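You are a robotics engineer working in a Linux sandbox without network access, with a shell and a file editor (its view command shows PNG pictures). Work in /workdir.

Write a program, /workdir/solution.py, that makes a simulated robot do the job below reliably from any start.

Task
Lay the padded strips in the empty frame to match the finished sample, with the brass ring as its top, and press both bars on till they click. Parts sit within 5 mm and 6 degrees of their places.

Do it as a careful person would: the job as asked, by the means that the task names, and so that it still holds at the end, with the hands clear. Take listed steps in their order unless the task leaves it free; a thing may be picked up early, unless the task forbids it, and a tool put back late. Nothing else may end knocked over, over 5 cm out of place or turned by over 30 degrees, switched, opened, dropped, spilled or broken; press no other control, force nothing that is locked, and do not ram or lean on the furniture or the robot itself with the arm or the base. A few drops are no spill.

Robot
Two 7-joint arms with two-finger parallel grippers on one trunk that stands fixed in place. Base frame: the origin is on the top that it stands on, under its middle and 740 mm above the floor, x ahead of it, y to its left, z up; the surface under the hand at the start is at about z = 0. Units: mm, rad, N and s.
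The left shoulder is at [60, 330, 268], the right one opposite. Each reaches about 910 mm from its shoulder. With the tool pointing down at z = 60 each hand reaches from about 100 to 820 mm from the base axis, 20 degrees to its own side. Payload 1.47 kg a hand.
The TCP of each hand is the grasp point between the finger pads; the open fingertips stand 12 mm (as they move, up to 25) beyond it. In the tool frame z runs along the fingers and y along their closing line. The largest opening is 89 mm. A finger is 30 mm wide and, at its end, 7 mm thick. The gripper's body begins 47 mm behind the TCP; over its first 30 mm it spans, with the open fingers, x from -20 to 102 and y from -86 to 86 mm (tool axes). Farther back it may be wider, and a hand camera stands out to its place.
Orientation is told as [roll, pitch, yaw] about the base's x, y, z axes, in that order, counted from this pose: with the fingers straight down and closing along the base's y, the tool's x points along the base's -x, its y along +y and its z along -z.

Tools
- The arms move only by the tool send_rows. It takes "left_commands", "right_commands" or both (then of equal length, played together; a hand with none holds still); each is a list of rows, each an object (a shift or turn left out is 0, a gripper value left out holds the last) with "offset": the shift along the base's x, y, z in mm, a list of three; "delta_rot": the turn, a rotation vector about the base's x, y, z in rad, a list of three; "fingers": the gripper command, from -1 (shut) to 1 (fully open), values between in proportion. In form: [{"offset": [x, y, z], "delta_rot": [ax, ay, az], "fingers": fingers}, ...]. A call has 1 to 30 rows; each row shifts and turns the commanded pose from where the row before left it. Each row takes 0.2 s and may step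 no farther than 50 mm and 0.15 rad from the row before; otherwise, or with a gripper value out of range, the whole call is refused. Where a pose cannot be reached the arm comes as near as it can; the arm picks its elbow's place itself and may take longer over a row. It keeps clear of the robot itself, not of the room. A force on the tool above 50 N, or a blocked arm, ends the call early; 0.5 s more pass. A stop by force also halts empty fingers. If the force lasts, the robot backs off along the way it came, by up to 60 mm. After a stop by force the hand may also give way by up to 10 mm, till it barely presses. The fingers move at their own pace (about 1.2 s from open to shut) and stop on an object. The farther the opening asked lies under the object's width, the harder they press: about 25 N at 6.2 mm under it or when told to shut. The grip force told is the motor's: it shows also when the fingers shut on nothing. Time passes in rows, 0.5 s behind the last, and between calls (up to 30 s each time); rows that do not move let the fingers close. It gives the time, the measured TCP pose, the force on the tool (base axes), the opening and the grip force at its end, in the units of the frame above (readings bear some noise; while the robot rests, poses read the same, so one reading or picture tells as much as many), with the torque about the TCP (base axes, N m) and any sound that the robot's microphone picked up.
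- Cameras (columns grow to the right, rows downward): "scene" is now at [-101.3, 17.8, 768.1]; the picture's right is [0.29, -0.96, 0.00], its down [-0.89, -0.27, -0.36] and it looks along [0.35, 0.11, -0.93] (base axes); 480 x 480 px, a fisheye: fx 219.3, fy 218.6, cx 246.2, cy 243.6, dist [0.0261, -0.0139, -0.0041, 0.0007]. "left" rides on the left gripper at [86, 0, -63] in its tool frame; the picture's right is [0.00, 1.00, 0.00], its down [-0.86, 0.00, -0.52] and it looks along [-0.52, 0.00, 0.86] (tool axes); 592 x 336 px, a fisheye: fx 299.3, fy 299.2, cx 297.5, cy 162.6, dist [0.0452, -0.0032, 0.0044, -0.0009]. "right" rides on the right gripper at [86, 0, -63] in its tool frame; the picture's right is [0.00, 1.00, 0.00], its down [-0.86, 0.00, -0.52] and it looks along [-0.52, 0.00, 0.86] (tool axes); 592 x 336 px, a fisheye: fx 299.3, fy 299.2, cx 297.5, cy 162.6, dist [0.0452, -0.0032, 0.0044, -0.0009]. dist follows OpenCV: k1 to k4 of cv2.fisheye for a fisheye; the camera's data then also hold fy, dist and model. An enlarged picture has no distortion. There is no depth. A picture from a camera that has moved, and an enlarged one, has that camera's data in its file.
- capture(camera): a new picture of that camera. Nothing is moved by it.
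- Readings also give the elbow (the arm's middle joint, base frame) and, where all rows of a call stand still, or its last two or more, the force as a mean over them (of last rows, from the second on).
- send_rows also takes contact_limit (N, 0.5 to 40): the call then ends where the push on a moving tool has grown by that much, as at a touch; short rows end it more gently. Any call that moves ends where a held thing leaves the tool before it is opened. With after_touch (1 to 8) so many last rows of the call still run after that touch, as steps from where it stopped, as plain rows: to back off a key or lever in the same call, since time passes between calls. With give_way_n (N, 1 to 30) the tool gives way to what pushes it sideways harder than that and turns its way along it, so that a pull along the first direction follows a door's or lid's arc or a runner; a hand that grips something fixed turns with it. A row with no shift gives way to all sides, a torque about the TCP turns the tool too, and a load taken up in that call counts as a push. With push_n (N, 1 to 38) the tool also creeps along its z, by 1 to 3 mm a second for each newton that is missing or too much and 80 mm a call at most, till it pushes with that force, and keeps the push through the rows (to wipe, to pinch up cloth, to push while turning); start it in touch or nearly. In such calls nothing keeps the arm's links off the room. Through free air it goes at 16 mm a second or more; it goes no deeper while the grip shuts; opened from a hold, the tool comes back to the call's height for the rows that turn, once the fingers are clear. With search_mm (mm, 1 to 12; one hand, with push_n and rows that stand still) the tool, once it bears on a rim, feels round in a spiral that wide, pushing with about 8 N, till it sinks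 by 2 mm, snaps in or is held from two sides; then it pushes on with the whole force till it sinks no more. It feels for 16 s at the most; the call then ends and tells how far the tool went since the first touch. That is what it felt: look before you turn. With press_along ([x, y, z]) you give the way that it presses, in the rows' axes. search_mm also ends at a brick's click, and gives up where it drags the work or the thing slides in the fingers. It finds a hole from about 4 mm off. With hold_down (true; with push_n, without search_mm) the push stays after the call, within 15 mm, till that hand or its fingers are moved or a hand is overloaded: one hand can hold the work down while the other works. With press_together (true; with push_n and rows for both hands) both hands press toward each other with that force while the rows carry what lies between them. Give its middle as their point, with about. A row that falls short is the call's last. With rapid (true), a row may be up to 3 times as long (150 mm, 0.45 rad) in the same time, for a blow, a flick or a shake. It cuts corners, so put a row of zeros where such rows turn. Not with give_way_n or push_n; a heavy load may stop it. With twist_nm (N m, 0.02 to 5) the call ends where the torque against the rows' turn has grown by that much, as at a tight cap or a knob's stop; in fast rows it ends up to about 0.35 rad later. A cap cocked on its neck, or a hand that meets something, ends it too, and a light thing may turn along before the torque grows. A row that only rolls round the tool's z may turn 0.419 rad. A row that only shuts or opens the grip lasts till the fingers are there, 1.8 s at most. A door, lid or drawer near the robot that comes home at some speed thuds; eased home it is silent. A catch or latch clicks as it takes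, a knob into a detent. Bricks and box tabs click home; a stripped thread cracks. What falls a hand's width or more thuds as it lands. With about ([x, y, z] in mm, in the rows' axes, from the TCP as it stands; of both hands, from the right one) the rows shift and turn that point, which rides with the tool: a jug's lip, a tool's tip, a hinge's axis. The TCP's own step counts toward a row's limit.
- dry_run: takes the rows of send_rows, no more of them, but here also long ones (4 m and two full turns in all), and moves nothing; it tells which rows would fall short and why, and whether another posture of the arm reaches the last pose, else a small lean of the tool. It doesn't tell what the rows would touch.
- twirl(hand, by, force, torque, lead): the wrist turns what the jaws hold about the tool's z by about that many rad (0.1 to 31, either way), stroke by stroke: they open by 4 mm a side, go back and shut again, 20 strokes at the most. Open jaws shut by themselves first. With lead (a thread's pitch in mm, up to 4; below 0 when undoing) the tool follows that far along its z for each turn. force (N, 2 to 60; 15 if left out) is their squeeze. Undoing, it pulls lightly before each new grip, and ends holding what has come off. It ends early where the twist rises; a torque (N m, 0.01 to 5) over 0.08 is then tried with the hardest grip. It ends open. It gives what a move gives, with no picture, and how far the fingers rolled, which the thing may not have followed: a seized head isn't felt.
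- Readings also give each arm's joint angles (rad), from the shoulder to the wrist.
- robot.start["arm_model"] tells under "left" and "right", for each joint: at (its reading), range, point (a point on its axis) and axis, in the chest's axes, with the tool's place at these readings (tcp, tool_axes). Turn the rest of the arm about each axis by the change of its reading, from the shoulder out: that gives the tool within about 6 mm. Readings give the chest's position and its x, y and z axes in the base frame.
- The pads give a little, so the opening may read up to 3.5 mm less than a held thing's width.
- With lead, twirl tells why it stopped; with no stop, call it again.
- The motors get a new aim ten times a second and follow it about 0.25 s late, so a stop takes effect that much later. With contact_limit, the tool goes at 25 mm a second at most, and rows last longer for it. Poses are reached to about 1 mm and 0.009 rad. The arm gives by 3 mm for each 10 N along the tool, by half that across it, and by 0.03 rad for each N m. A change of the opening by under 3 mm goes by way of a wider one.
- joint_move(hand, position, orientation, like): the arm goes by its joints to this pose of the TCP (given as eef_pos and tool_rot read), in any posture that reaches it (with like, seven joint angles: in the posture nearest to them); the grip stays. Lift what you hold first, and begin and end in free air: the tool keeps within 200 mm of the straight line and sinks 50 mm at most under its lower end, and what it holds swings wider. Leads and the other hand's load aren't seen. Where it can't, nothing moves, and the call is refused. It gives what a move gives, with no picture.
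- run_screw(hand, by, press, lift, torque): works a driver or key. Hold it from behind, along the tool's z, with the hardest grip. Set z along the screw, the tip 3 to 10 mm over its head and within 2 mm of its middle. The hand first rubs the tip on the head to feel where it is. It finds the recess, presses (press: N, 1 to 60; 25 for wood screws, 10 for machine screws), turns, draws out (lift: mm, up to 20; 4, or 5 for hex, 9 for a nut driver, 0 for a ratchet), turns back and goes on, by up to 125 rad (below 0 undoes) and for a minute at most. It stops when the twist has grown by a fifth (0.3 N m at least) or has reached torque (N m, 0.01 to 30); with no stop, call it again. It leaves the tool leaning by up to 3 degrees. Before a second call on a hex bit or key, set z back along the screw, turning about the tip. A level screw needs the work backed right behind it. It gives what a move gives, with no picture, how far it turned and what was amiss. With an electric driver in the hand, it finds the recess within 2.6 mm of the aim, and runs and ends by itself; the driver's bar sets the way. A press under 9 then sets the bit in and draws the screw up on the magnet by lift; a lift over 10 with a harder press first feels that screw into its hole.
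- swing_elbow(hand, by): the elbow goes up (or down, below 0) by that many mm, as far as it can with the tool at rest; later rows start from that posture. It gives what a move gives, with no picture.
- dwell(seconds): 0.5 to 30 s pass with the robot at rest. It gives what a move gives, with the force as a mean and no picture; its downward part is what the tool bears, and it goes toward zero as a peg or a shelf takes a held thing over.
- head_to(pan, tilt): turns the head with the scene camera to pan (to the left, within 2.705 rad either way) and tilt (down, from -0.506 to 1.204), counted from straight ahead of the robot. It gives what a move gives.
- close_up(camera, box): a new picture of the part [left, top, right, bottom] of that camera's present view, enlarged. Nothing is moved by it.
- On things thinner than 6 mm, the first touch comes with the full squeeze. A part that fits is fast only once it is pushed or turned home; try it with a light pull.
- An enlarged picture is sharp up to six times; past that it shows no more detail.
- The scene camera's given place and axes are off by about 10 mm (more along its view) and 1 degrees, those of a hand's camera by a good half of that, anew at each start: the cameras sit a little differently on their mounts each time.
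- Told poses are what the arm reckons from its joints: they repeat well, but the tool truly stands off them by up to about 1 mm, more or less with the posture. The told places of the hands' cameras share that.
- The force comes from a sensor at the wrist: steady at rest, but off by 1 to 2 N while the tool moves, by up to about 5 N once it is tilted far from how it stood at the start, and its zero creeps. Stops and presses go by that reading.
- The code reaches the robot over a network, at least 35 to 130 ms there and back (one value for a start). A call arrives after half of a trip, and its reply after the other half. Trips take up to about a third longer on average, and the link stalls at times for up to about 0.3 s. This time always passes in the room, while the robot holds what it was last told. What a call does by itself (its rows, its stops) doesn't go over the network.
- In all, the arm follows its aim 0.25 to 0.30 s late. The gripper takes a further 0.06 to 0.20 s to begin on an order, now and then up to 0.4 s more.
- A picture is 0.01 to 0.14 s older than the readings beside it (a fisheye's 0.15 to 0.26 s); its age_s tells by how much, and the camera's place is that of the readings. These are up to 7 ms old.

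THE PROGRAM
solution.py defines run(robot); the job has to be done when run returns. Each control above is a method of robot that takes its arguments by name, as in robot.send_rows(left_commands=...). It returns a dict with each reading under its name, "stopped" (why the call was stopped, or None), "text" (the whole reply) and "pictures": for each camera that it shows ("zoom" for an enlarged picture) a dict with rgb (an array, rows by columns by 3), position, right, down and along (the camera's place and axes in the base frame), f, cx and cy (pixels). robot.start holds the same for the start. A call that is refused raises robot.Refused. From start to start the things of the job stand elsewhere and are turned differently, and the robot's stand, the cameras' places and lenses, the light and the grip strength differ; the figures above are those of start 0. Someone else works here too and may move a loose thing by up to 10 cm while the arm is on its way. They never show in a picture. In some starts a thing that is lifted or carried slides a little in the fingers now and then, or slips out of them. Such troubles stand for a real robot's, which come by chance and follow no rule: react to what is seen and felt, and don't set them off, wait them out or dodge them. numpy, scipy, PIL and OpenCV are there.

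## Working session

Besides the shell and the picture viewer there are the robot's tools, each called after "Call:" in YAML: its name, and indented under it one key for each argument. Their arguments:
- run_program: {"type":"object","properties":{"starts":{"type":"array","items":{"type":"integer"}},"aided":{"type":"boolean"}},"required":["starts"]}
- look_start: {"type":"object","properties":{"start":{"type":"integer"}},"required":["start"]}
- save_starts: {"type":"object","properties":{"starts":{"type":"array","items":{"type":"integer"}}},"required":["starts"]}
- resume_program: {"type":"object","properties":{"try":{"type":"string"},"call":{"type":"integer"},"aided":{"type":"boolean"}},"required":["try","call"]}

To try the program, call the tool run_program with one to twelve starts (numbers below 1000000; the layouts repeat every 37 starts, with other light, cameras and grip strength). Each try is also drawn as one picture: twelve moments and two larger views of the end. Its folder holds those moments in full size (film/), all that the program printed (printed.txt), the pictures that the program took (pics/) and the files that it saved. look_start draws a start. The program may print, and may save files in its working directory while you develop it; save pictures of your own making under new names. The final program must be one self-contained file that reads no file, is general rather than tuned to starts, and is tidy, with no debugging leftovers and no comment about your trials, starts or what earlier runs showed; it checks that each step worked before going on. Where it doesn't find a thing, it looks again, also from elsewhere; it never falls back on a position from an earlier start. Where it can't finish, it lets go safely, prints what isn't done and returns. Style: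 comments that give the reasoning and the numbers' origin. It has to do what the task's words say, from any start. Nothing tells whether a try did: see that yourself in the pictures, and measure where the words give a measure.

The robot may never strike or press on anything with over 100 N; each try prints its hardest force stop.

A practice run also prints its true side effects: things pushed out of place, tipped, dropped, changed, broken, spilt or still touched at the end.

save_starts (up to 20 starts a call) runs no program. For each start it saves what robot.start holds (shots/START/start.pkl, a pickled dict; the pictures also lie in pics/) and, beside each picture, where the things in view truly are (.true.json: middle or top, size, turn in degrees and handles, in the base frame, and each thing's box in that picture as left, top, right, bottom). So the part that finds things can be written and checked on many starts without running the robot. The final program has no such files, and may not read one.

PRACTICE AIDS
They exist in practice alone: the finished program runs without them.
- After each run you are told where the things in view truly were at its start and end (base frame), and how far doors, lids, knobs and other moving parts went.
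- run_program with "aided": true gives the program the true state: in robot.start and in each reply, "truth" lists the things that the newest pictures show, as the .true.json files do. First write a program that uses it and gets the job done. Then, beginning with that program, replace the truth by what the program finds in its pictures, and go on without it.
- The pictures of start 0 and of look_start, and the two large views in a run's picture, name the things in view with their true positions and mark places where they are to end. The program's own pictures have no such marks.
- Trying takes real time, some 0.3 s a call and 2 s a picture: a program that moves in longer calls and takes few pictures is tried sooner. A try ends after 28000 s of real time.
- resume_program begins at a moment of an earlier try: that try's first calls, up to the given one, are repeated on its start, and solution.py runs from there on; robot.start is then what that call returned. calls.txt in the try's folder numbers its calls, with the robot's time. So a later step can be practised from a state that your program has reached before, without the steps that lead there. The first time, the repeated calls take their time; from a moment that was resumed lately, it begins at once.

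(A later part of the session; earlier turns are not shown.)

```bash
cd /workdir && cat src/c_see.py
```

```text
# ---------------------------------------------------------------------------- seeing

# Colours as log(R/G), log(B/G) and log G, less those of the table's wood in the same picture:
# that takes out each camera's cast and exposure. Measured on the parts' upper faces.
CLOTHS = {"red": (0.78, 0.30, -0.77), "orange": (0.61, -0.03, -0.41), "pink": (0.21, 0.36, -0.12),
          "yellow": (-0.02, -0.56, 0.10), "green": (-0.60, -0.13, -0.19),
          "teal": (-0.78, 0.29, -0.24), "blue": (-0.40, 0.71, -0.41),
          "cream": (-0.12, 0.13, 0.23), "white": (-0.19, 0.29, 0.36)}
PALETTE = {**CLOTHS, "brown": (0.08, 0.07, -0.49), "wood": (0, 0, 0), "tray": (-0.22, 0.30, -0.45)}
BACKING = (-0.12, 0.20, 0.0)
# The two pale cloths are hardly told from the backing but by their checks, this many mm apart.
CHECKS = {"white": 5.05, "cream": 6.1}
GREY = np.array(CLOTHS["white"][:2])


def colour_cost(colour, known, shade=0.35):
    """How unlike a known colour each pixel is, as minus a log likelihood.

    Shade and glare wash a colour out toward grey and change its brightness, but keep its hue,
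    so the hue is held to most strictly.
    """
    strength = np.linalg.norm(known[:2] - GREY)
    u = (known[:2] - GREY) / strength if strength > 0.1 else unit(-GREY)
    a, b = colour[..., 0] - known[0], colour[..., 1] - known[1]
    along, across = 0.04 + 0.2 * strength, 0.025 + 0.05 * strength
    return (((a * u[0] + b * u[1]) / along) ** 2 + ((a * u[1] - b * u[0]) / across) ** 2
            + ((colour[..., 2] - known[2]) / shade) ** 2) / 2 + np.log(along * across)


def classify(colour):
    """For each name in the palette, how likely each pixel is to show that colour."""
    cost = np.stack([colour_cost(colour, known) for known in PALETTE.values()]).astype(np.float32)
    odds = np.exp(cost.min(0) - cost)
    return dict(zip(PALETTE, odds / odds.sum(0)))


def sample(image, uv):
    uv = uv.astype(np.float32)
    grid = uv if uv.ndim == 3 else uv[None]
    out = cv2.remap(image, grid[..., 0], grid[..., 1], cv2.INTER_LINEAR,
                    borderMode=cv2.BORDER_REPLICATE)
    return out if uv.ndim == 3 else out[0]


class View:
    """A picture with its camera; mount corrects where the camera is told to be."""

    def __init__(self, picture, mount=np.zeros(6)):
        self.rgb = picture["rgb"].astype(np.float32)
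        axes = np.stack([picture[k] for k in ("right", "down", "along")], 1)
        self.told = Pose(picture["position"], Rotation.from_matrix(axes).as_matrix())
        self.pose = self.told.nudged(mount)
        self.f = np.array([picture["f"], picture.get("fy", picture["f"])])
        self.centre = np.array([picture["cx"], picture["cy"]])
        self.dist = picture.get("dist")
        self.clear = np.ones(self.rgb.shape[:2], np.float32)
        self.clear[[0, 1, -2, -1]] = self.clear[:, [0, 1, -2, -1]] = 0
        # The added 6 keeps the grain of dark pixels from swamping their ratios.
        log = np.log(cv2.GaussianBlur(self.rgb, (0, 0), 0.8) + 6)
        colour = np.stack([log[..., 0] - log[..., 1], log[..., 2] - log[..., 1], log[..., 1]], -1)
        self.colour = colour - self.wood(colour[::3, ::3].reshape(-1, 3))

    @staticmethod
    def wood(pixels):
        """The wood is the commonest bright colour whose blue lacks 1.5 times what its red gains."""
        a, b, light = pixels.T
        near = (b < -0.15) & (b > -0.55) & (np.abs(a + 0.65 * b) < 0.08) & (light > 4.4)
        wood = np.array([0.2, -0.3, 4.9], np.float32)
        for _ in range(3):
            if near.sum() > 100:
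                wood = np.median(pixels[near], 0)
            near = (np.hypot(a - wood[0], b - wood[1]) < 0.07) & (light > 4.4)
        return wood

    def project(self, points, pose=None):
        pose = pose or self.pose
        q = (points - pose.p) @ pose.R
        if self.dist is None:
            return self.centre + self.f * q[..., :2] / np.maximum(q[..., 2:], 1)
        r = np.hypot(q[..., 0], q[..., 1]) + 1e-9
        angle = np.arctan2(r, q[..., 2])
        bent = angle * np.polyval([*self.dist[::-1], 1], angle ** 2)
        return self.centre + self.f * q[..., :2] * (bent / r)[..., None]

    def shows(self, uv):
        return sample(self.clear, uv) > 0.9

    def pixels_per_mm(self, point):
        return self.f[0] / np.linalg.norm(point - self.pose.p)

    def block(self, points):
        """Leaves out what a convex body with these points hides."""
        points = points[unit(points - self.pose.p) @ self.pose.R[:, 2] > 0.15]
        if len(points) > 2:
            cv2.fillConvexPoly(self.clear, cv2.convexHull(self.project(points).astype(np.int32)), 0)

    def block_box(self, pose, low, high):
        self.block(pose(box_points(low, high, 5)))

    def block_balls(self, centres, radii):
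        for centre, radius in zip(centres, radii):
            # The balls right at the camera stand for its own mount, which it doesn't see.
            if np.linalg.norm(centre - self.pose.p) > radius + 60:
                self.block(centre + radius * BALL)

    def edges(self, like, uv, normal, reach):
        """Along each normal, the point within reach pixels where like falls from 1 to 0.

        Gives these points and how clear each fall is. The colours say which edge it is; the
        picture's own slope there says where it is, to a part of a pixel.
        """
        t = np.arange(-np.ceil(reach) - 5, np.ceil(reach) + 5.01, 0.5)
        line = uv[:, None] + t[None, :, None] * normal[:, None]
        aside = (normal[:, ::-1] * (1, -1))[:, None]
        total = np.cumsum(np.mean([sample(like, line + k * aside) for k in (-1.5, 0, 1.5)], 0), 1)
        rgb = np.mean([sample(self.rgb, line + k * aside) for k in (-1.5, 0, 1.5)], 0)
        i = np.arange(10, len(t) - 10)
        fall = (total[:, i - 1] - total[:, i - 9] - total[:, i + 8] + total[:, i]) / 8
        best = (fall * (1 - 0.3 * (t[i] / reach) ** 2)).argmax(1)
        rows = np.arange(len(uv))
        around = rgb[rows[:, None], i[best][:, None] + np.arange(-5, 6)]
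        slope = np.linalg.norm(around[:, 2:] - around[:, :-2], axis=-1)
        slope = np.maximum(slope - 0.5 * slope.max(1, keepdims=True), 0) + 1e-6
        found = t[i[best]] + 0.5 * slope @ np.arange(-4, 5) / slope.sum(1)
        return uv + found[:, None] * normal, fall[rows, best]


class Edges:
    """Points on a body's edges, matched with where one view shows those edges."""

    def __init__(self, view, like, pose, points, along, inward, reach):
        uv = view.project(pose(points))
        normal = unit(view.project(pose(points + 0.1 * along)) - uv)[:, ::-1] * (1, -1)
        inside = view.project(pose(points + 0.1 * inward)) - uv
        normal *= -np.sign((inside * normal).sum(1))[:, None]
        shown = view.shows(uv - 3 * normal) & view.shows(uv + 3 * normal)
        self.view, self.tried = view, points[shown]
        found, clear = view.edges(like, uv, normal, reach)
        good = shown & (clear > 0.3)
        self.points, self.found, self.normal = points[good], found[good], normal[good]

    def misses(self, pose, camera=None, stretch=1.0):
        uv = self.view.project(pose(self.points * (stretch, 1, 1)), camera)
        return ((uv - self.found) * self.normal).sum(1)

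    def support(self, pose, camera=None, stretch=1.0):
        """The share of the edges in view that were found about where the body has them."""
        allowed = max(1.5, 0.8 * self.view.pixels_per_mm(pose.p))
        close = np.exp(-(self.misses(pose, camera, stretch) / allowed) ** 2)
        return close.sum() / max(len(self.tried), 6)


def backing_stands_out(part, eye):
    return eye[2] < part.waist and not part.is_bar and part.colour not in CHECKS


def silhouette(part, eye):
    """The edges that bound a part's coloured faces as seen from eye, in its own axes.

    Gives points on them, their directions, directions into the colour, and the whole outline.
    """
    vertices = np.vstack([part.body, part.foot]) if part.is_bar else part.body
    rays = vertices - eye
    w = unit(-eye)
    u = unit(np.cross(w, np.eye(3)[np.abs(w).argmin()]))
    flat = np.stack([rays @ u, rays @ np.cross(w, u)], 1) / np.maximum(rays @ w, 1)[:, None]
    order = cv2.convexHull(flat.astype(np.float32) * 1e3, returnPoints=False).ravel()
    hull, in_body = vertices[order], order < len(part.body)
    # A line from a bar's cap to its stem only spans the step between them.
    sides = [(a, b, -(a + b)) for a, b, real in
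             zip(hull, np.roll(hull, 1, 0), in_body == np.roll(in_body, 1)) if real]
    if backing_stands_out(part, eye):
        # The grey backing is in view: the colour ends at its near edges, not at the pad's far ones.
        sides = [s for s in sides if max(s[0][2], s[1][2]) > part.waist + 3.1]
        x, y, z = part.foot[-1]
        for s in (1, -1):
            if s * eye[0] > x or not sides:
                sides.append((np.array([s * x, -y, z]), np.array([s * x, y, z]), s * X + Z))
            if s * eye[1] > y:
                sides.append((np.array([-x, s * y, z]), np.array([x, s * y, z]), s * Y + Z))
    rows = []
    for a, b, inward in sides:
        # Ends are short but alone tell the place along the part, so they are sampled closer.
        length = np.linalg.norm(b - a)
        count = int(min(length / 2, 6 + length / 8) + 0.4)
        rows += [(a + (b - a) * (k + 0.5) / count, (b - a) / length, unit(inward))
                 for k in range(count)]
    outline = np.concatenate([np.linspace(a, b, 6) for a, b in zip(hull, np.roll(hull, -1, 0))])
    return (*np.reshape(rows or [(X, Y, Z)], (-1, 3, 3)).transpose(1, 0, 2), outline)


def own_colours(view, part, pose):
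    """How much each pixel looks like the inside of the part's outline rather than its surround."""
    eye = pose.inv()(view.pose.p)
    inside = np.zeros(view.clear.shape, np.uint8)
    cv2.fillPoly(inside, [view.project(pose(silhouette(part, eye)[3])).round().astype(np.int32)], 1)
    if backing_stands_out(part, eye):
        backing = box_points(part.foot[0], part.foot[-1], 5)
        cv2.fillConvexPoly(inside, cv2.convexHull(view.project(pose(backing)).astype(np.int32)), 0)
    band = max(5.0, 9 * view.pixels_per_mm(pose.p))
    away = cv2.distanceTransform(1 - inside, cv2.DIST_L2, 3)
    near = away < 2 * band + 8
    bins = np.clip((view.colour[near] + (1.2, 1.2, 2.4)) / (0.04, 0.04, 0.15), 0, (63, 63, 23))
    bins = np.ravel_multi_index(bins.astype(int).T, (64, 64, 24))

    def share(mask):
        count = np.bincount(bins[(mask & (view.clear > 0))[near]], minlength=64 * 64 * 24)
        return gaussian_filter(count.reshape(64, 64, 24) / np.float32(count.sum() + 1), 0.7,
                               truncate=3).ravel()[bins]

    own, other = share(cv2.erode(inside, np.ones((3, 3))) > 0), share((away > 1.5) & (away < band))
    like = np.zeros(inside.shape, np.float32)
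    like[near] = own / (own + other + 2e-5)
    return like


def checked(view, part, pose, side):
    """How surely the padded face (side 1) or the backing (-1) shows the pale cloth's checks."""
    along = np.arange(4 - part.half[0], part.half[0] - 4)
    grid = np.stack(np.broadcast_arrays(along[:, None], np.arange(-4, 5), side * part.half[2]), -1)
    uv = view.project(pose(grid))
    light = sample(view.colour, uv)[..., 2].mean(1)
    light = (light - gaussian_filter(light, 3)) * view.shows(uv).all(1)
    periods = np.arange(3, 12, 0.04)
    waves = np.abs(np.exp(2j * np.pi * along / periods[:, None]) @ light)
    peak = waves[np.abs(periods / CHECKS[part.colour] - 1) < 0.04].max()
    # Checks stand 4 to 10 times over the other periods; the backing's grain stays under 3.
    return np.clip((peak / (np.median(waves) + 1e-6) - 2.5) / 1.5, 0, 1)


def faces_agree(view, part, pose):
    """The share of what the view shows of the part that looks as those faces should."""
    eye = pose.inv()(view.pose.p)
    grid = box_points(3 - part.half, part.half - 3, 5)
    agree = total = 1e-3
    for axis, side in itertools.product(range(3), (1, -1)):
        points = grid[grid[:, axis] == grid[0, axis]]
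        points[:, axis] = side * part.half[axis]
        facing = side * unit(eye - points)[:, axis]
        uv = view.project(pose(points))
        weight = view.shows(uv) * (facing > 0.2) * facing / part.size[axis]
        if not weight.any():
            continue
        # Brightness says little here, as sides lie in shade and the hand casts its own.
        own, backing, wood = (colour_cost(sample(view.colour, uv), known, shade=3.0)
                              for known in (PALETTE[part.colour], BACKING, PALETTE["wood"]))
        if part.is_bar:
            right, weight = own < np.minimum(backing, wood) + 1, weight * (axis == 2)
        elif part.colour in CHECKS:
            right = 1.0 * (np.minimum(own, backing) < wood + 1)
            if axis == 2 and facing.mean() > 0.35:
                right *= 0.75 + 0.25 * side * (2 * checked(view, part, pose, side) - 1)
        elif (axis, side) == (2, -1):
            right = backing < own
        else:
            right = own < np.minimum(backing, wood) + 1
        agree, total = agree + weight @ right, total + weight.sum()
    return agree / total


@dataclass
class Fit:
    pose: Pose
    length: float = 0.0
    outline: float = 0.0    # the share of its outline that the views bear out
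    faces: float = 0.0      # the share of its faces that look right
    ends: tuple = (0, 0)    # for each end, the share that is found; -1 where no view shows it

    @property
    def score(self):
        return self.outline * self.faces


def fit_part(views, part, guess, spread, reaches=(8, 4, 2), stretch=1e-4):
    """Fits the part's outline to the views, looking within each of reaches (mm) in turn.

    spread tells how far it may shift along and turn about its own axes from guess, and
    stretch by what share its length may differ.
    """
    def match(view, pose, reach):
        points, along, inward, _ = silhouette(part, pose.inv()(view.pose.p))
        pixels = max(2.0, reach * view.pixels_per_mm(pose.p))
        return Edges(view, own_colours(view, part, pose), pose, points, along, inward, pixels)

    x = np.zeros(7)
    for reach in reaches:
        matches = [match(view, guess.nudged(x[:6]), reach) for view in views]
        if sum(len(m.points) for m in matches) < 10:
            return Fit(guess)
        x = solve(lambda y: np.concatenate([m.misses(guess.nudged(y[:6]), stretch=1 + y[6])
                                            for m in matches]), x, (*spread, stretch))
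    pose = guess.nudged(x[:6])
    shares = [(m.support(pose, None, 1 + x[6]), faces_agree(m.view, part, pose)) for m in matches]
    # End faces lie in shade, so they are found less exactly; 4 mm still tells parts apart.
    matches, ends = [match(view, pose, 4) for view in views], []
    for side in (1, -1):
        counts = [[(side * points[:, 0] > part.half[0] - 3.2).sum() for points in (m.points, m.tried)]
                  for m in matches]
        ends.append(max([found / tried for found, tried in counts if tried >= 5], default=-1))
    return Fit(pose, part.size[0] * (1 + x[6]), *np.mean(shares, 0), ends)


def levelled(views, part, fit):
    """The fit held to lying flat on the table or a tray, where it nearly says so already.

    An outline tells little about how a strip is rolled, and the pads don't quite square it.
    """
    pose = fit.pose
    up = np.abs(pose.R[2]).argmax()
    normal = pose.R[:, up] * np.sign(pose.R[2, up])
    ground = min((0, TRAY), key=lambda z: abs(z + part.half[up] - pose.p[2]))
    # With one end on a tray it would rise by the tray's height or more over its length.
    rise = 0 if up == 0 else abs(pose.R[2, 0]) * part.size[0]
    if normal[2] < np.cos(0.22) or rise > 0.55 * TRAY or abs(ground + part.half[up] - pose.p[2]) > 3:
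        return fit
    tilt = np.cross(normal, Z)
    guess = part.resting(*pose.p[:2], turn(unit(tilt), np.arcsin(np.linalg.norm(tilt))) @ pose.R, ground)
    upward = np.arange(3) == up
    flat = fit_part(views, part, guess, (*np.where(upward, 0.2, 3), *np.where(upward, 0.05, 0.002)),
                    (2.5, 1.5))
    flat.pose.p[2] = guess.p[2]
    return flat if flat.score > 0.7 * fit.score else fit
```

```bash
cd /workdir && cat src/d_chart.py
```

```text
@dataclass
class Blob:
    """A patch of one colour on a chart, taken as a rectangle."""
    pose: Pose
    length: float
    cut: bool     # it runs into ground that wasn't seen, so it may be longer
    view: View


class Chart:
    """Views laid flat at the height of the parts' tops and classed by colour."""

    CELL, HEIGHT = 2.5, 16.0

    def __init__(self, views, low, high):
        xs, ys = (np.arange(a, b, self.CELL) for a, b in zip(low, high))
        self.points = np.stack([*np.meshgrid(xs, ys, indexing="ij"),
                                np.full((len(xs), len(ys)), self.HEIGHT)], -1)
        self.views, self.source = views, np.zeros(self.points.shape[:2], int)
        colour, best = np.zeros(self.points.shape, np.float32), np.full(self.source.shape, np.inf)
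        for i, view in enumerate(views):
            uv = view.project(self.points)
            off_middle = np.linalg.norm(uv / view.clear.shape[::-1] - 0.5, axis=-1)
            take = view.shows(uv) & (off_middle < best)
            colour[take], best[take] = sample(view.colour, uv)[take], off_middle[take]
            self.source[take] = i
        self.seen = best < np.inf
        # Shadows are taken out by the brightness of the wood within about 50 mm.
        wood = (classify(colour)["wood"] > 0.9) * self.seen.astype(np.float32)
        colour[..., 2] -= (cv2.GaussianBlur(wood * colour[..., 2], (0, 0), 20)
                           / (cv2.GaussianBlur(wood, (0, 0), 20) + 0.02))
        self.like = {name: like * self.seen for name, like in classify(colour).items()}
        # Pale cloth differs from felt and walls only in being a narrow, brighter thing.
        light = np.where(self.seen, colour[..., 2], 1).astype(np.float32)
        brighter = cv2.morphologyEx(light, cv2.MORPH_TOPHAT, self.disc(20)) > 0.1
        self.like["white"] = (self.like["white"] + self.like.pop("cream")) * brighter

    def disc(self, radius):
        return cv2.getStructuringElement(cv2.MORPH_ELLIPSE, (2 * int(radius / self.CELL) + 1,) * 2)

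    def within(self, pose, half, margin=0.0):
        return box_distance(pose.inv()(self.points)[..., :2], -half[:2], half[:2]) < margin

    def blobs(self, colour, allowed):
        """The patches of that colour in the allowed cells that are large enough for a part."""
        mask = ((self.like[colour] > 0.4) & allowed).astype(np.uint8)
        # Where two colours meet, their blend makes a thin line of a third; opening drops it.
        mask = cv2.morphologyEx(cv2.medianBlur(mask, 3), cv2.MORPH_OPEN, self.disc(5))
        count, label = cv2.connectedComponents(mask)
        rim = cv2.dilate((~self.seen).astype(np.uint8), self.disc(6)) > 0
        found = []
        for cells in (np.argwhere(label == i) for i in range(1, count)):
            while len(cells) * self.CELL ** 2 > 300:
                xy = self.points[tuple(cells.T)][:, :2].astype(np.float32)
                own = np.ones(len(xy), bool)
                if min(cv2.minAreaRect(xy)[1]) > 65:
                    own = self.fullest_band(xy)
                (x, y), (a, b), angle = cv2.minAreaRect(xy[own])
                pose = Pose.flat(x, y, self.HEIGHT, np.radians(angle + 90 * (b > a)))
                view = self.views[np.bincount(self.source[tuple(cells[own].T)]).argmax()]
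                # Seen at a slant, a part's end face adds to its length.
                sight = pose.inv()(view.pose.p)
                length = max(a, b) - 0.6 * HIGH * abs(sight[0] / sight[2])
                if own.sum() * self.CELL ** 2 > 300:
                    found.append(Blob(pose, length, rim[tuple(cells[own].T)].sum() > 5, view))
                cells = cells[~own]
        return found

    @staticmethod
    def fullest_band(xy):
        """Of parts that touch, the longest: the points in the fullest straight band of 40 mm."""
        bands = []
        for angle in np.arange(0, np.pi, 0.05):
            across = xy @ (np.cos(angle), np.sin(angle))
            middles = np.arange(across.min(), across.max(), 4)
            bands.append(max(np.abs(across - middles[:, None]) < 20, key=np.sum))
        return max(bands, key=np.sum)

    def find_frame(self):
        """The brown square with the brass ring outside one side; its y points to the ring."""
        brown = self.like["brown"] - 0.3 * self.seen.astype(np.float32)
        grid = np.arange(-130, 130.1, self.CELL)
        grid = np.stack([*np.meshgrid(grid, grid, indexing="ij"), np.zeros((len(grid),) * 2)], -1)
        best = (0.35, None)
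        for yaw in np.arange(0, np.pi / 2, 0.045):
            out = np.abs(np.abs(grid @ turn(Z, yaw)).max(-1) - (INNER + OUTER) / 2)
            kernel = (out < 7) / (out < 7).sum() - 0.5 * ((out > 12) & (out < 20)) / (out < 8).sum()
            match = cv2.filter2D(brown, -1, kernel, borderType=cv2.BORDER_CONSTANT)
            if match.max() > best[0]:
                best = (match.max(), Pose.flat(*self.points.reshape(-1, 3)[match.argmax(), :2], 0, yaw))
        if best[1] is None:
            return None
        turns = [best[1] @ Pose.flat(0, 0, 0, k * np.pi / 2) for k in range(4)]
        brass = [self.like["yellow"][self.within(t @ Pose(Y * RING), np.array([16, 16]))].sum()
                 for t in turns]
        return turns[np.argmax(brass)], max(brass) > 2 * sorted(brass)[-2] + 8

    def find_walls(self):
        """Whatever borders the table behind and at its sides, as three boxes."""
        wood = cv2.morphologyEx((self.like["wood"] > 0.3).astype(np.uint8), cv2.MORPH_OPEN,
                                self.disc(18))
        # Nearer the robot a wooden floor shows beside the table, so only its far half counts.
        top = (wood > 0) & (self.points[..., 0] > 480)
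        xy = self.points[top][:, :2].astype(np.float32)
        yaw = (np.radians(cv2.minAreaRect(xy)[2]) + np.pi / 4) % (np.pi / 2) - np.pi / 4
        table = Pose.flat(0, 0, 0, yaw)
        x, y = (xy @ table.R[:2, :2]).T
        far, right, left = np.percentile(x, 99), *np.percentile(y, (0.3, 99.7))
        return [(table, (far, -3e3, -1e3), (3e3, 3e3, 3e3)),
                (table, (-3e3, -3e3, -1e3), (3e3, right, 3e3)),
                (table, (250, left, -1e3), (3e3, 3e3, 3e3))]


def frame_edges(view, frame, reach, covered=()):
    """Matches the rails' upper edges that stand out against what lies beyond them.

    Their lower edges are left out, as shadows blur those; so are the sides that a bar covers.
    """
    # Brown is redder than the line on which wood, felt and trays lie, and darker than wood.
    redness = view.colour[..., 0] + 0.65 * view.colour[..., 1]
    odds = np.clip((redness - 0.06) / 0.018 - 3 * (view.colour[..., 2] + 0.25), -30, 30)
    like = ((redness < 0.33) / (1 + np.exp(-odds))).astype(np.float32)
    eye, rows = frame.inv()(view.pose.p), []
    for out in (X, -X, Y, -Y):
        along = np.cross(Z, out)
        for t in np.arange(-88, 89, 4):
            by_peg_or_ring = out[1] and (abs(abs(t) - PEG_ALONG) < 7 or abs(t) < 19)
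            if by_peg_or_ring or out[1] in covered:
                continue
            if eye @ out < OUTER:
                rows.append((OUTER * out + t * along + RAIL * Z, along, -out))
            if eye @ out > INNER:
                rows.append((INNER * out + t * along + RAIL * Z, along, out))
    return Edges(view, like, frame, *np.array(rows).transpose(1, 0, 2),
                 max(2.0, reach * view.pixels_per_mm(frame.p)))


def slid(frame, by):
    return frame @ Pose.flat(by[0], by[1], 0, by[2])


def fit_frame(view, guess, covered=()):
    """The frame's pose from one view, or None unless rails that run both ways bear it out."""
    x = np.zeros(3)
    for reach in (7, 3, 1.5):
        match = frame_edges(view, slid(guess, x), reach, covered)
        if len(match.points) < 25:
            return None
        x = solve(lambda y: match.misses(slid(guess, y)), x, (4, 4, 0.04))
    close = match.points[np.abs(match.misses(slid(guess, x))) < 1.2]
    on_sides = np.abs(close[:, 0]) > 90
    if min(on_sides.sum(), (~on_sides).sum()) < 12 or len(close) < 0.4 * len(match.tried):
        return None
    return slid(guess, x)


def fit_mount(views, guess):
    """A hand camera's true place and the frame's pose, from views of the frame from all round.

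    An error in the mount turns with the hand while the frame stays, which tells the two apart.
    Gives None unless all views agree, as they won't if the frame was moved between them.
    """
    x = np.zeros(9)
    for reach in (12, 8, 5, 2.5, 1.5):
        for view in views:
            view.pose = view.told.nudged(x[:6])
        matches = [frame_edges(view, slid(guess, x[6:]), reach) for view in views]
        if min(len(m.points) for m in matches) < 15:
            return None
        x = solve(lambda y: np.concatenate([m.misses(slid(guess, y[6:]), m.view.told.nudged(y[:6]))
                                            for m in matches]),
                  x, (8, 8, 8, 0.02, 0.02, 0.02, 20, 20, 0.1), rounds=4, noise=0.3)
    frame = slid(guess, x[6:])
    agree = min(m.support(frame, m.view.told.nudged(x[:6])) for m in matches) > 0.5
    return (x[:6], frame) if agree else None


# ---------------------------------------------------------------------------- the sample

def cabin():
    """The log cabin's 17 places as (round, x, y, length, runs along x), in laying order.

    Each round is an L of a short and a long strip; they go round the middle on alternate
    corners. The order works from the corner at (+x, -y) to the opposite one, so that each
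    piece can be slid toward +x and -y against others or the rails.
    """
    inward, outward = [], []
    for k in range(4):
        side, off = SQUARE + 2 * WIDE * k, (SQUARE + WIDE) / 2 + WIDE * k
        inward = [(2 * k + 1, WIDE / 2, -off, side + WIDE, True),
                  (2 * k + 1, off, 0, side, False)] + inward
        outward += [(2 * k + 2, -off, -WIDE / 2, side + WIDE, False),
                    (2 * k + 2, 0, off, side + 2 * WIDE, True)]
    return inward + [(0, 0, 0, SQUARE, True)] + outward


# The eight ways in which that pattern can lie in a square: turned and mirrored.
LAYS = [turn(Z, k * np.pi / 2).round() @ mirror
        for mirror in (np.eye(3), np.array([[0, -1, 0], [-1, 0, 0], [0, 0, 1]])) for k in range(4)]


def find_sample(view):
    """The pixel around which the most cloth colours lie close together."""
    like = classify(view.colour)
    size = int(130 * view.f[0] / 950)
    strong = [c for c in CLOTHS if c not in ("white", "cream")]
    spread = sum(np.sqrt(cv2.blur(((like[c] > 0.6) * view.clear).astype(np.float32), (size, size))
                         .clip(0, 0.1)) for c in strong)
    spread = cv2.GaussianBlur(spread, (0, 0), size / 4)
    return np.array(np.unravel_index(spread.argmax(), spread.shape)[::-1], float)


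def read_sample(view):
    """From an enlarged picture: the sample's pose, how its pattern lies, each round's colour."""
    points, rounds = [], []
    for n, x, y, length, along_x in cabin():
        for t, s in itertools.product(np.arange(5, length - 4, 11) - length / 2, (-6, 0, 6)):
            points.append((x + t, y + s, 0) if along_x else (x + s, y + t, 0))
            rounds.append(n)
    # The bars hide the outer half of the outermost strips.
    keep = np.abs(points).max(1) < 85
    points, rounds = np.array(points)[keep], np.array(rounds)[keep]
    members = np.eye(9)[rounds].T / np.bincount(rounds)[:, None]
    smooth = cv2.GaussianBlur(view.colour * np.float32([1, 1, 0.5]), (0, 0), 2)
    # It leans back on its easel and faces the robot, its middle about 135 mm up.
    ray = view.pose.R @ (*(find_sample(view) - view.centre) / view.f, 1)
    start = Pose(view.pose.p + ray * (135 - view.pose.p[2]) / ray[2],
                 turn(Y, 0.45) @ np.array([-Y, Z, -X]).T)
    steps = np.array([10, 10, 40, 0.1, 0.1, 0.03])

    def unevenness(x, lay):
        colours = sample(smooth, view.project(start.nudged(x * steps)(points @ lay.T)))
        return (members @ (colours - (members @ colours)[rounds]) ** 2).sum() + 1e-3 * x[2:] @ x[2:]

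    # A pattern and its mirror image have the same colours, so four lays are tried here.
    tries = [(np.array([a, b, 0, 0, 0, 0]), k) for k in range(4)
             for a, b in itertools.product(np.arange(-3.5, 3.6, 0.7), repeat=2)]
    x, k = min(tries, key=lambda t: unevenness(t[0], LAYS[t[1]]))
    best = minimize(unevenness, x, (LAYS[k],), "Powell", options={"xtol": 0.02, "ftol": 1e-3})
    pose = start.nudged(best.x * steps)
    colours = members @ sample(view.colour, view.project(pose(points @ LAYS[k].T)))
    # Leaning toward the light, the sample is brighter or darker than the table as a whole.
    colours[:, 2] += np.mean([c[2] for c in CLOTHS.values()]) - colours[:, 2].mean()
    cost = np.array([colour_cost(colours, known) for known in CLOTHS.values()]).T
    names = [list(CLOTHS)[i] for i in linear_sum_assignment(cost)[1]]

    def seam_darkness(lay):
        """Where each round's two strips would meet, how much darker it is than just beside."""
        dark = []
        for n, x, y, length, along_x in cabin():
            if 0 < n < 8 and not along_x:
                end = y + length / 2 * (1 if n % 2 == 0 else -1)
                grid = box_points((x - 5, end - 5, 0), (x + 5, end + 5, 0), 11)[::11]
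                light = sample(view.colour, view.project(pose(grid @ lay.T)))[:, 2]
                light = light.reshape(11, 11).mean(0)
                dark.append(np.median(light) - light.min())
        return np.median(dark)

    lay = max((LAYS[k], LAYS[k + 4]), key=seam_darkness)
    return (pose, lay, names) if best.fun < 0.15 else None
```

```bash
cd /workdir && sed -n 1,430p src/e_job.py
```

```text
# ---------------------------------------------------------------------------- the job

DEPTH = 5.5       # how far the tips reach down a strip's sides; it drops that far when let go
ASIDE = 3.5       # how far off its place a strip is lowered: more than all errors together
OVERRUN = 0.4     # how far past its place it is slid, which closes up the ones before it
TIPPED = 1.0      # a strip on its side falls onto its backing from atan(9 / 10) = 0.73 rad on
HOVER = 112.0     # from this height the hand's camera sees all four rails
SNAP = 1.5        # how far a bar sinks as it clicks, felt with the fingertips
ATTEMPTS = 9      # for one part; turning it over and handing it on take up to four of them
TOP = FLOOR + HIGH


@dataclass
class Grasp:
    arm: Arm
    tool: Pose
    held: Pose      # the part in the tool's axes
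    width: float
    direct: bool    # held like this, the part can go straight to its place


def upright(pose):
    return pose.R[2, 2] > 0.75


def load_of(part, held):
    """A held part as balls in the tool's axes."""
    radius = part.half[2] + 2
    ends = held([(radius - 2 - part.half[0], 0, 0), (part.half[0] + 2 - radius, 0, 0)])
    return chain(*ends, radius)


def kind(part):
    """White and cream pass into each other with the light; their lengths tell them apart."""
    return "white" if part.colour in CHECKS else part.colour


def near_any(point, places):
    return any(np.linalg.norm((point - place)[:2]) < 28 for place in places)


def lifted(tool, by):
    """Drawn back along the fingers."""
    return tool.shifted(-by * tool.R[:, 2])


class Job:
    def __init__(self, robot):
        self.robot, self.readings, self.furniture = robot, dict(robot.start), []
        self.arms = [Arm(robot, hand, self.readings, self.furniture) for hand in HANDS]
        self.arms[0].other, self.arms[1].other = self.arms[::-1]
        self.scene_mount = np.zeros(6)
        self.frame = self.sample = self.lay = self.chart = self.holding = None
        self.parts = []

    # ------------------------------------------------------------------------ finding things

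    def scene(self, box=None):
        if box is None:
            return View(self.robot.capture(camera="scene")["pictures"]["scene"], self.scene_mount)
        reply = self.robot.close_up(camera="scene", box=[int(np.clip(v, 0, 480)) for v in box])
        return View(reply["pictures"]["zoom"], self.scene_mount)

    def block_sample(self, view):
        view.block_box(self.sample, (-130, -150, -50), (130, 150, 20))

    def read_the_sample(self):
        """Looks up the pattern, enlarged so that its seams show."""
        for pan in (0.0, 0.3, -0.3):
            # At this tilt the picture's middle rows hold the whole table and the easel.
            self.robot.head_to(pan=pan, tilt=1.1)
            self.robot.dwell(seconds=0.5)
            u, v = find_sample(self.scene())
            found = read_sample(self.scene((u - 45, v - 45, u + 45, v + 45)))
            if found:
                break
        else:
            raise Trouble("the sample can't be made out")
        if pan:
            self.robot.head_to(pan=0.0, tilt=1.1)
            self.robot.dwell(seconds=0.5)
        self.sample, self.lay, colours = found
        for n, x, y, length, along_x in cabin():
            along = self.lay @ (X if along_x else Y)
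            slot = Pose(self.lay @ (x, y, FLOOR + HIGH / 2), np.array([along, np.cross(Z, along), Z]).T)
            self.parts.append(Part(colours[n], (length, WIDE if n else SQUARE, HIGH), slot))
        for side in (1, -1):
            self.parts.append(Part("brown", BAR, Pose((0, side * PEG_ACROSS, RAIL + BAR[2] / 2))))

    def survey(self):
        """Charts the table from the scene camera, with both arms out of the way."""
        for arm in self.arms:
            arm.park()
        views = [self.scene(box) for box in ((50, 135, 260, 345), (146, 120, 346, 320),
                                             (232, 135, 442, 345))]
        body = np.vstack([POLE] + [arm.body() for arm in self.arms])
        for view in views:
            view.block_balls(body[:, :3], body[:, 3] + 8)
            self.block_sample(view)
        self.chart = Chart(views, (-40, -1020), (820, 1020))
        # The easel: the leaning sample with all behind it, and the ledge that it stands on.
        foot = Pose.flat(*self.sample.p[:2], 0, np.arctan2(*self.sample.R[1::-1, 0]))
        self.furniture[:] = self.chart.find_walls() + [
            (self.sample, (-118, -125, -200), (118, 145, 8)), (foot, (-105, -75, 0), (105, 150, 35))]

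    def calibrate(self, arm):
        """Finds the hand camera's true place, and with it the frame's; then feels for the felt."""
        for _ in range(3):
            bearing = np.arctan2(*(self.frame.p - arm.shoulder)[1::-1])
            views, turns = [], (0.5, 1.7, 2.9, 4.1, 5.5)
            for k, psi in enumerate(turns):
                z = (215, 150)[k % 2]
                # The camera's axis leans 0.55 rad back toward the tool from 86 mm beside it.
                poses = [Pose.flat(*self.frame.p[:2], z, bearing + psi + more)
                         @ Pose(X * (86 - 0.42 * (z + 50)), DOWN) for more in (0, 0.25, -0.25)]
                poses = [p.shifted(-back * turn(Z, bearing) @ X) for back in (0, 50, 100) for p in poses]
                good = np.flatnonzero(arm.feasible(poses, arm.opening)[1] > 10)
                if len(good):
                    arm.travel(poses[good[0]])
                    views.append(arm.look())
                    if len(views) == 1:
                        self.spot_frame(views[0])
            found = len(views) >= 3 and fit_mount(views, self.frame)
            if found:
                arm.mount, self.frame = found
                break
            self.survey()
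            self.spot_frame(self.chart)
        else:
            raise Trouble(f"the {arm.hand} hand's views of the frame don't agree")
        R = turn(Z, np.arctan2(-arm.pose.R[0, 1], arm.pose.R[1, 1]) - 0.3) @ DOWN
        poses = [Pose(self.frame.p + (FLOOR + fingertip(0)) * Z + back * turn(Z, bearing) @ X, R)
                 for back in (0, -60, 60)]
        good = np.flatnonzero(arm.feasible(poses, 0)[1] > 5)
        if len(good):
            touch = poses[good[0]]
            arm.travel(lifted(touch, 70))
            arm.move(lifted(touch, 10), opening=0)
            arm.grip(0)
            if not arm.feel(lifted(touch, -4), 2.5, step=1.5):
                arm.tip_error = np.clip(arm.pose.p[2] - touch.p[2], -2.5, 2.5)
            arm.move(lifted(touch, 90), opening=34)

    def spot_frame(self, source):
        """Finds the frame roughly in a chart or a view, wherever it lies there."""
        if isinstance(source, View):
            self.block_sample(source)
            source = Chart([source], self.frame.p[:2] - 260, self.frame.p[:2] + 260)
        found = source.find_frame()
        if found is None:
            return False
        frame, ring_seen = found
        if not ring_seen:
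            if self.frame is None:
                return False
            quarters = np.round(wrap(self.frame.yaw - frame.yaw) / (np.pi / 2))
            frame = slid(frame, (0, 0, quarters * np.pi / 2))
        self.frame = frame
        return True

    def check_frame(self, arm, view):
        """Measures the frame anew: sliding strips in shifts it, and someone may have moved it."""
        covered = [np.sign(p.slot.p[1]) for p in self.parts if p.is_bar and p.done]
        found = fit_frame(view, self.frame, covered)
        if found is None:
            poses = [arm.pose.shifted((0, 0, up)) for up in (120, 70)]
            for pose, gap in zip(poses, arm.feasible(poses, arm.opening)[1]):
                if gap > 5:
                    arm.move(pose)
                    self.spot_frame(arm.look())
                    break
            return False
        self.frame = found
        return True

    def blobs(self, chart, colour):
        """The chart's patches of a colour that may be loose parts."""
        # The robot's white feet and what lies behind them could pass for pale cloth.
        allowed = chart.points[..., 0] > 0
        for arm in self.arms:
            allowed &= np.linalg.norm((chart.points - arm.shoulder)[..., :2], axis=-1) > 70
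        for pose, low, high in self.furniture:
            allowed &= box_distance(pose.inv()(chart.points), low, high) > 5
        if colour == "brown":
            allowed &= ~chart.within(self.frame, np.array([OUTER, OUTER]), 9)
        if colour == "yellow":
            allowed &= ~chart.within(self.frame @ Pose(Y * RING), np.array([17, 17]))
        for part in self.parts:
            if part.done and kind(part) == colour:
                allowed &= ~chart.within(self.frame @ part.slot, part.half, 7)
        return chart.blobs(colour, allowed)

    def assign(self, chart, parts):
        """Gives these parts the chart's patches that suit their lengths and are no other's."""
        for colour in {kind(part) for part in parts}:
            wanted = [part for part in parts if kind(part) == colour]
            others = [p for p in self.parts if kind(p) == colour and p.pose and p not in wanted]
            blobs = [b for b in self.blobs(chart, colour)
                     if not near_any(b.pose.p, [p.pose.p for p in others if not p.done])]
            # The further columns stand for not being seen: a misfit of 30 mm is as likely.
            cost = np.hstack([np.full((len(wanted), len(blobs)), 99.0), np.full((len(wanted),) * 2, 30.0)])
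            for (i, part), (j, blob) in itertools.product(enumerate(wanted), enumerate(blobs)):
                short = part.size[0] - blob.length
                if not near_any(blob.pose.p, part.mirages):
                    cost[i, j] = 12 + short / 10 if blob.cut and short > 12 else abs(short)
            for i, j in zip(*linear_sum_assignment(cost)):
                if j < len(blobs):
                    wanted[i].pose = Pose(blobs[j].pose.p * (1, 1, 0) + 13 * Z, blobs[j].pose.R)

    def resurvey(self):
        """Finds all loose parts anew; those out of the scene camera's sight keep their places."""
        self.survey()
        loose = [p for p in self.parts if not p.done and (
            p.pose is None or self.chart.seen[self.chart.within(Pose(p.pose.p), p.half)].all())]
        for part in loose:
            part.pose = None
        self.assign(self.chart, loose)

    def search(self, part):
        """Looks with the hands where the scene camera can't, then over all the rest."""
        unseen = np.where(self.chart.seen, 0.02, 1.0) * (self.chart.points[..., 0] > 20)
        for pose, low, high in self.furniture:
            unseen *= box_distance(pose.inv()(self.chart.points), low, high) > 0
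        body = np.vstack([POLE[:2]] + [arm.column[:1] - (0, 0, 30, 0) for arm in self.arms])
        unseen *= ball_gaps(np.dstack([self.chart.points, 0 * unseen])[:, :, None], body) > 25
        unseen *= self.chart.within(Pose(self.frame.p * Y), np.array([900, 700]))
        for _ in range(14):
            worth = cv2.GaussianBlur(unseen, (0, 0), 80 / Chart.CELL)
            target = self.chart.points.reshape(-1, 3)[worth.argmax()]
            unseen[self.chart.within(Pose(target), np.array([40, 40]))] = 0
            try:
                view = self.look_at(target)
            except Trouble:
                continue
            self.block_sample(view)
            missing = [p for p in self.parts if not p.done and p.pose is None]
            self.assign(Chart([view], target[:2] - 280, target[:2] + 280), missing)
            if part.pose:
                return
            near = self.chart.within(Pose(target), np.array([120, 120]), 100)
            unseen[near & view.shows(view.project(self.chart.points))] = 0
        part.mirages.clear()
        raise Trouble(f"{part} is nowhere to be seen")

    def look_at(self, target):
        """A wide view of a place from whichever hand gets there soonest."""
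        poses = [Pose.flat(*target[:2], 250, yaw) @ Pose(X * back, DOWN)
                 for back in (-40, -110, -170) for yaw in np.arange(0, 2 * np.pi, np.pi / 6)]
        ways = []
        for arm in self.arms:
            q, gaps = arm.feasible(poses, arm.opening)
            ways += [(np.abs(q[i] - arm.q).max() / 4 + i // 12, arm.hand, i, arm)
                     for i in np.flatnonzero(gaps > 15)]
        if not ways:
            raise Trouble(f"no hand can look at {target.round()}")
        *_, i, arm = min(ways)
        arm.travel(poses[i])
        return arm.look()

    @staticmethod
    def fit_lying(views, part, pose, spread, **options):
        """The best fit among the ways that a part can lie at the flat pose."""
        # With each way goes how readily it is believed: most parts lie upright.
        ways = [(1.0, np.eye(3)), (0.92, turn(X, np.pi / 2)), (0.92, turn(X, -np.pi / 2)),
                (0.75, turn(X, np.pi))]
        if part.size[0] < 60:
            ways += [(0.8, turn(Y, np.pi / 2)), (0.8, turn(Y, -np.pi / 2))]
        if part.size[0] < 40:
            # So short a piece shows its direction poorly.
            ways = [(belief, turn(Z, k * np.pi / 4) @ R) for belief, R in ways for k in range(4)]
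        best = (-1, None)
        for belief, R in ways:
            belief *= 0.5 if np.abs(R[2]).argmax() == part.not_up else 1
            if best[0] < 0.85 * belief:
                guess = part.resting(*pose.p[:2], turn(Z, pose.yaw) @ R, pose.p[2] - HIGH / 2)
                fit = fit_part(views, part, guess, spread, **options)
                best = max(best, (belief * fit.score, fit), key=lambda b: b[0])
        return best[1]

    def locate(self, part, view):
        """Finds the part in a hand's view near where it was last seen, telling it by its length."""
        self.block_sample(view)
        around, eye = part.pose.p[:2], view.pose.p
        chart = Chart([view], around - 240, around + 240)
        found = []
        for blob in self.blobs(chart, kind(part)):
            short = part.size[0] - blob.length
            if short < -60 or (short > 45 and not blob.cut) or near_any(blob.pose.p, part.mirages):
                continue
            # Its middle is half-way up a tray's step, or else it fell on the strips in the frame.
            in_frame = np.abs(self.frame.inv()(blob.pose.p)[:2]).max() < OUTER
            # Where only a piece of it shows, that may be either of its ends.
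            shifts = (0, short / 2, -short / 2) if short > 12 else (0,)
            for z, shift in itertools.product((13, 33)[:1 + in_frame], shifts):
                middle = eye + (blob.pose(X * shift) - eye) * (eye[2] - z - 3) / (eye[2] - Chart.HEIGHT)
                fit = self.fit_lying([view], part, Pose(middle - 3 * Z, blob.pose.R),
                                     (8, 4, 1.5, 0.04, 0.04, 0.2), stretch=0.1)
                note("locate", part, fit.pose, blob=blob.length, length=fit.length, o=fit.outline, e=np.array(fit.ends), f=fit.faces)
                # An end out of view counts for less than one that is found, but doesn't refute.
                sure = fit.score * min(0.6 if end < 0 else end for end in fit.ends)
                if sure > 0.25 and abs(fit.length - part.size[0]) < 10:
                    found.append((sure - np.linalg.norm(fit.pose.p[:2] - around) / 1000, fit.pose))
                if sure > 0.6:
                    break
        if found:
            part.pose = max(found, key=lambda f: f[0])[1]
        return bool(found)

    # ------------------------------------------------------------------------ taking and moving

    def slot_tools(self, part, held):
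        """The tool's poses with the part in its place, either way round."""
        return [self.frame @ part.slot @ Pose(R=turn(Z, a)) @ held.inv() for a in (0, np.pi)]

    def overlooks(self, tool):
        """Poses turned like tool whose camera stands just inside the frame's nearest rail."""
        R = turn(Z, np.arctan2(-tool.R[0, 1], tool.R[1, 1])) @ DOWN
        middle = self.frame.p + 32 * R[:, 0] + HOVER * Z
        toward = (tool.p - middle) * (1, 1, 0)
        return [Pose(middle + share * toward, R) for share in (0, 0.4, 0.8)]

    def way_in(self, arm, part, held):
        """A pose to look at the frame from and the pose that lays the part, or None."""
        ways = []
        for tool in self.slot_tools(part, held):
            poses = [tool, lifted(tool, 40)] + self.overlooks(tool)
            q, gaps = arm.feasible(poses, part.size[1] + 8, NO_LOAD)
            for i in (2, 3, 4):
                if min(gaps[0], gaps[1], gaps[i] - 5) > 0:
                    cost = np.abs(q[i] - arm.q).max() + i + max(0, 25 - gaps[0]) / 10
                    ways.append((cost, poses[i], tool))
        return min(ways, key=lambda way: way[0])[1:] if ways else None

    def best_grasp(self, part, pose=None):
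        """The best way to take the part as it lies, from above and across its narrow way."""
        pose = pose or part.pose
        up = np.abs(pose.R[2]).argmax()
        # A part that isn't upright is taken by its face and backing, so that it can be tipped.
        holds = [(pose, 1 if up == 2 else 2)]
        if up == 2 and part.size[0] == part.size[1]:
            holds.append((pose @ Pose.flat(0, 0, 0, np.pi / 2), 1))
        elif up == 2 and part.size[0] < 75:
            holds.append((pose, 0))
        # A bar's hard cap must lie wholly between the pads.
        options, depth = [], CAP + 2 if part.is_bar else DEPTH
        for (pose, closing), flip in itertools.product(holds, (1, -1)):
            z, y = pose.R[:, up] * np.sign(pose.R[2, up]), flip * pose.R[:, closing]
            top = Pose(pose.p + z * part.half[up], np.array([np.cross(y, z), y, z]).T)
            half, width = part.half[3 - up - closing], part.size[closing]
            # The camera sees 68 mm along a held part on its own side; the end must show.
            best = min(0, 68 - half)
            offsets = {best, *(s * max(0, half - 14) for s in (-1, -0.6, -0.3, 0.3, 0.6, 1))}
            for offset, lean in itertools.product(offsets, (0, 0.3, -0.3, 0.6, -0.6, 0.85, -0.85)):
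                tool = lifted(top @ Pose((offset, 0, -depth), turn(Y, lean) @ DOWN), fingertip(width))
                plain = (lean == 0 and closing == 1 and upright(pose)
                         and -0.3 * half <= offset - best <= (half < 50) * 0.3 * half)
                options.append((tool, tool.inv() @ pose, width, plain,
                                abs(offset - best) / 15 + abs(lean) * 10 + 2 * (closing == 0)))
        near = [(p.pose, -p.half, p.half) for p in self.parts if p.pose and p is not part]
        hands = [hand_balls(o[2] + 12) for o in options]
        balls = np.array([np.column_stack([o[0](hand[:, :3]), hand[:, 3]])
                          for o, hand in zip(options, hands)])
        crowding = np.maximum(0, 4 - box_gaps(balls, near)) * 2
        crowding += 100 * ((balls[..., 2] - balls[..., 3]).min(1) < 2)
        tools, ranked = [o[0] for o in options], []
        for arm in self.arms:
            q, gaps = arm.feasible(tools + [lifted(t, 45) for t in tools], options[0][2] + 12, NO_LOAD)
            gaps = gaps.reshape(2, -1).min(0)
            for i in np.flatnonzero(gaps > 0):
                failed = sum(g.arm is arm and np.linalg.norm(g.tool.p - tools[i].p) < 15
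                             and np.trace(g.tool.R.T @ tools[i].R) > 2.96 for g in part.failed)
                cost = (options[i][4] + crowding[i] + 20 * failed + np.abs(q[i] - arm.q).max()
                        + np.interp(gaps[i], (0, 3, 20), (20, 4, 0)) + 2 * (arm.pose.p[2] > 800))
                ranked.append((cost, arm, *options[i][:4]))
        # Putting it down to take it anew is worth a cost of 25.
        best = (80, None)
        for cost, arm, tool, held, width, plain in sorted(ranked, key=lambda r: r[0]):
            if cost >= best[0]:
                break
            direct = plain and self.way_in(arm, part, held) is not None
            if cost + 25 * (not direct) < best[0]:
                best = (cost + 25 * (not direct),
                        Grasp(arm, lifted(tool, arm.tip_error), held.shifted(Z * arm.tip_error),
                              width, direct))
        if best[1] is None:
            raise Trouble(f"no hand can get at {part}")
        return best[1]

    def side_view(self, grasp, opposite=None):
        """A view from above and beside the grasp, which with the one from above gives the height."""
        arm = grasp.arm
        R = turn(Z, np.arctan2(-grasp.tool.R[0, 1], grasp.tool.R[1, 1])) @ DOWN
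        middle = Pose(grasp.tool(grasp.held.p) * (1, 1, 0), R)
        sides = (1, -1) if opposite is None else [-np.sign(middle.inv()(opposite.pose.p)[1])] * 2
        poses = [middle @ Pose((x, s * y, -z)) for z in (140, 220) for x, y in
                 ((10, 105), (10, 75), (60, 90), (-40, 90), (0, 40), (70, 0), (-30, 0)) for s in sides]
        q, gaps = arm.feasible(poses, arm.opening)
        cost = np.arange(len(poses)) // 2 + np.abs(q - arm.q)[:, :6].max(1) + 100 * (gaps < 10)
        if cost.min() > 100:
            return self.look_at(middle.p)
        arm.travel(poses[cost.argmin()])
        return arm.look()

    def find(self, part):
        """Looks ever more widely until a hand's view shows the part; gives that view."""
        for _ in range(5):
            if part.pose is None:
                self.search(part)
            for wide in (False, True):
                try:
                    view = (self.look_at(part.pose.p) if wide
                            else self.side_view(self.best_grasp(part)))
                except Trouble as why:
                    print(why)
                    continue
                if self.locate(part, view):
                    return view
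            part.mirages.append(part.pose.p)
            part.pose = None
            self.resurvey()
        raise Trouble(f"{part} isn't where it seemed to be")

    def measure(self, part):
        """Finds just how the part lies, and tells whether both its ends were seen."""
        views = [self.find(part)]
        grasp = self.best_grasp(part)
        self.approach(grasp, part)
        views.append(grasp.arm.look())
```

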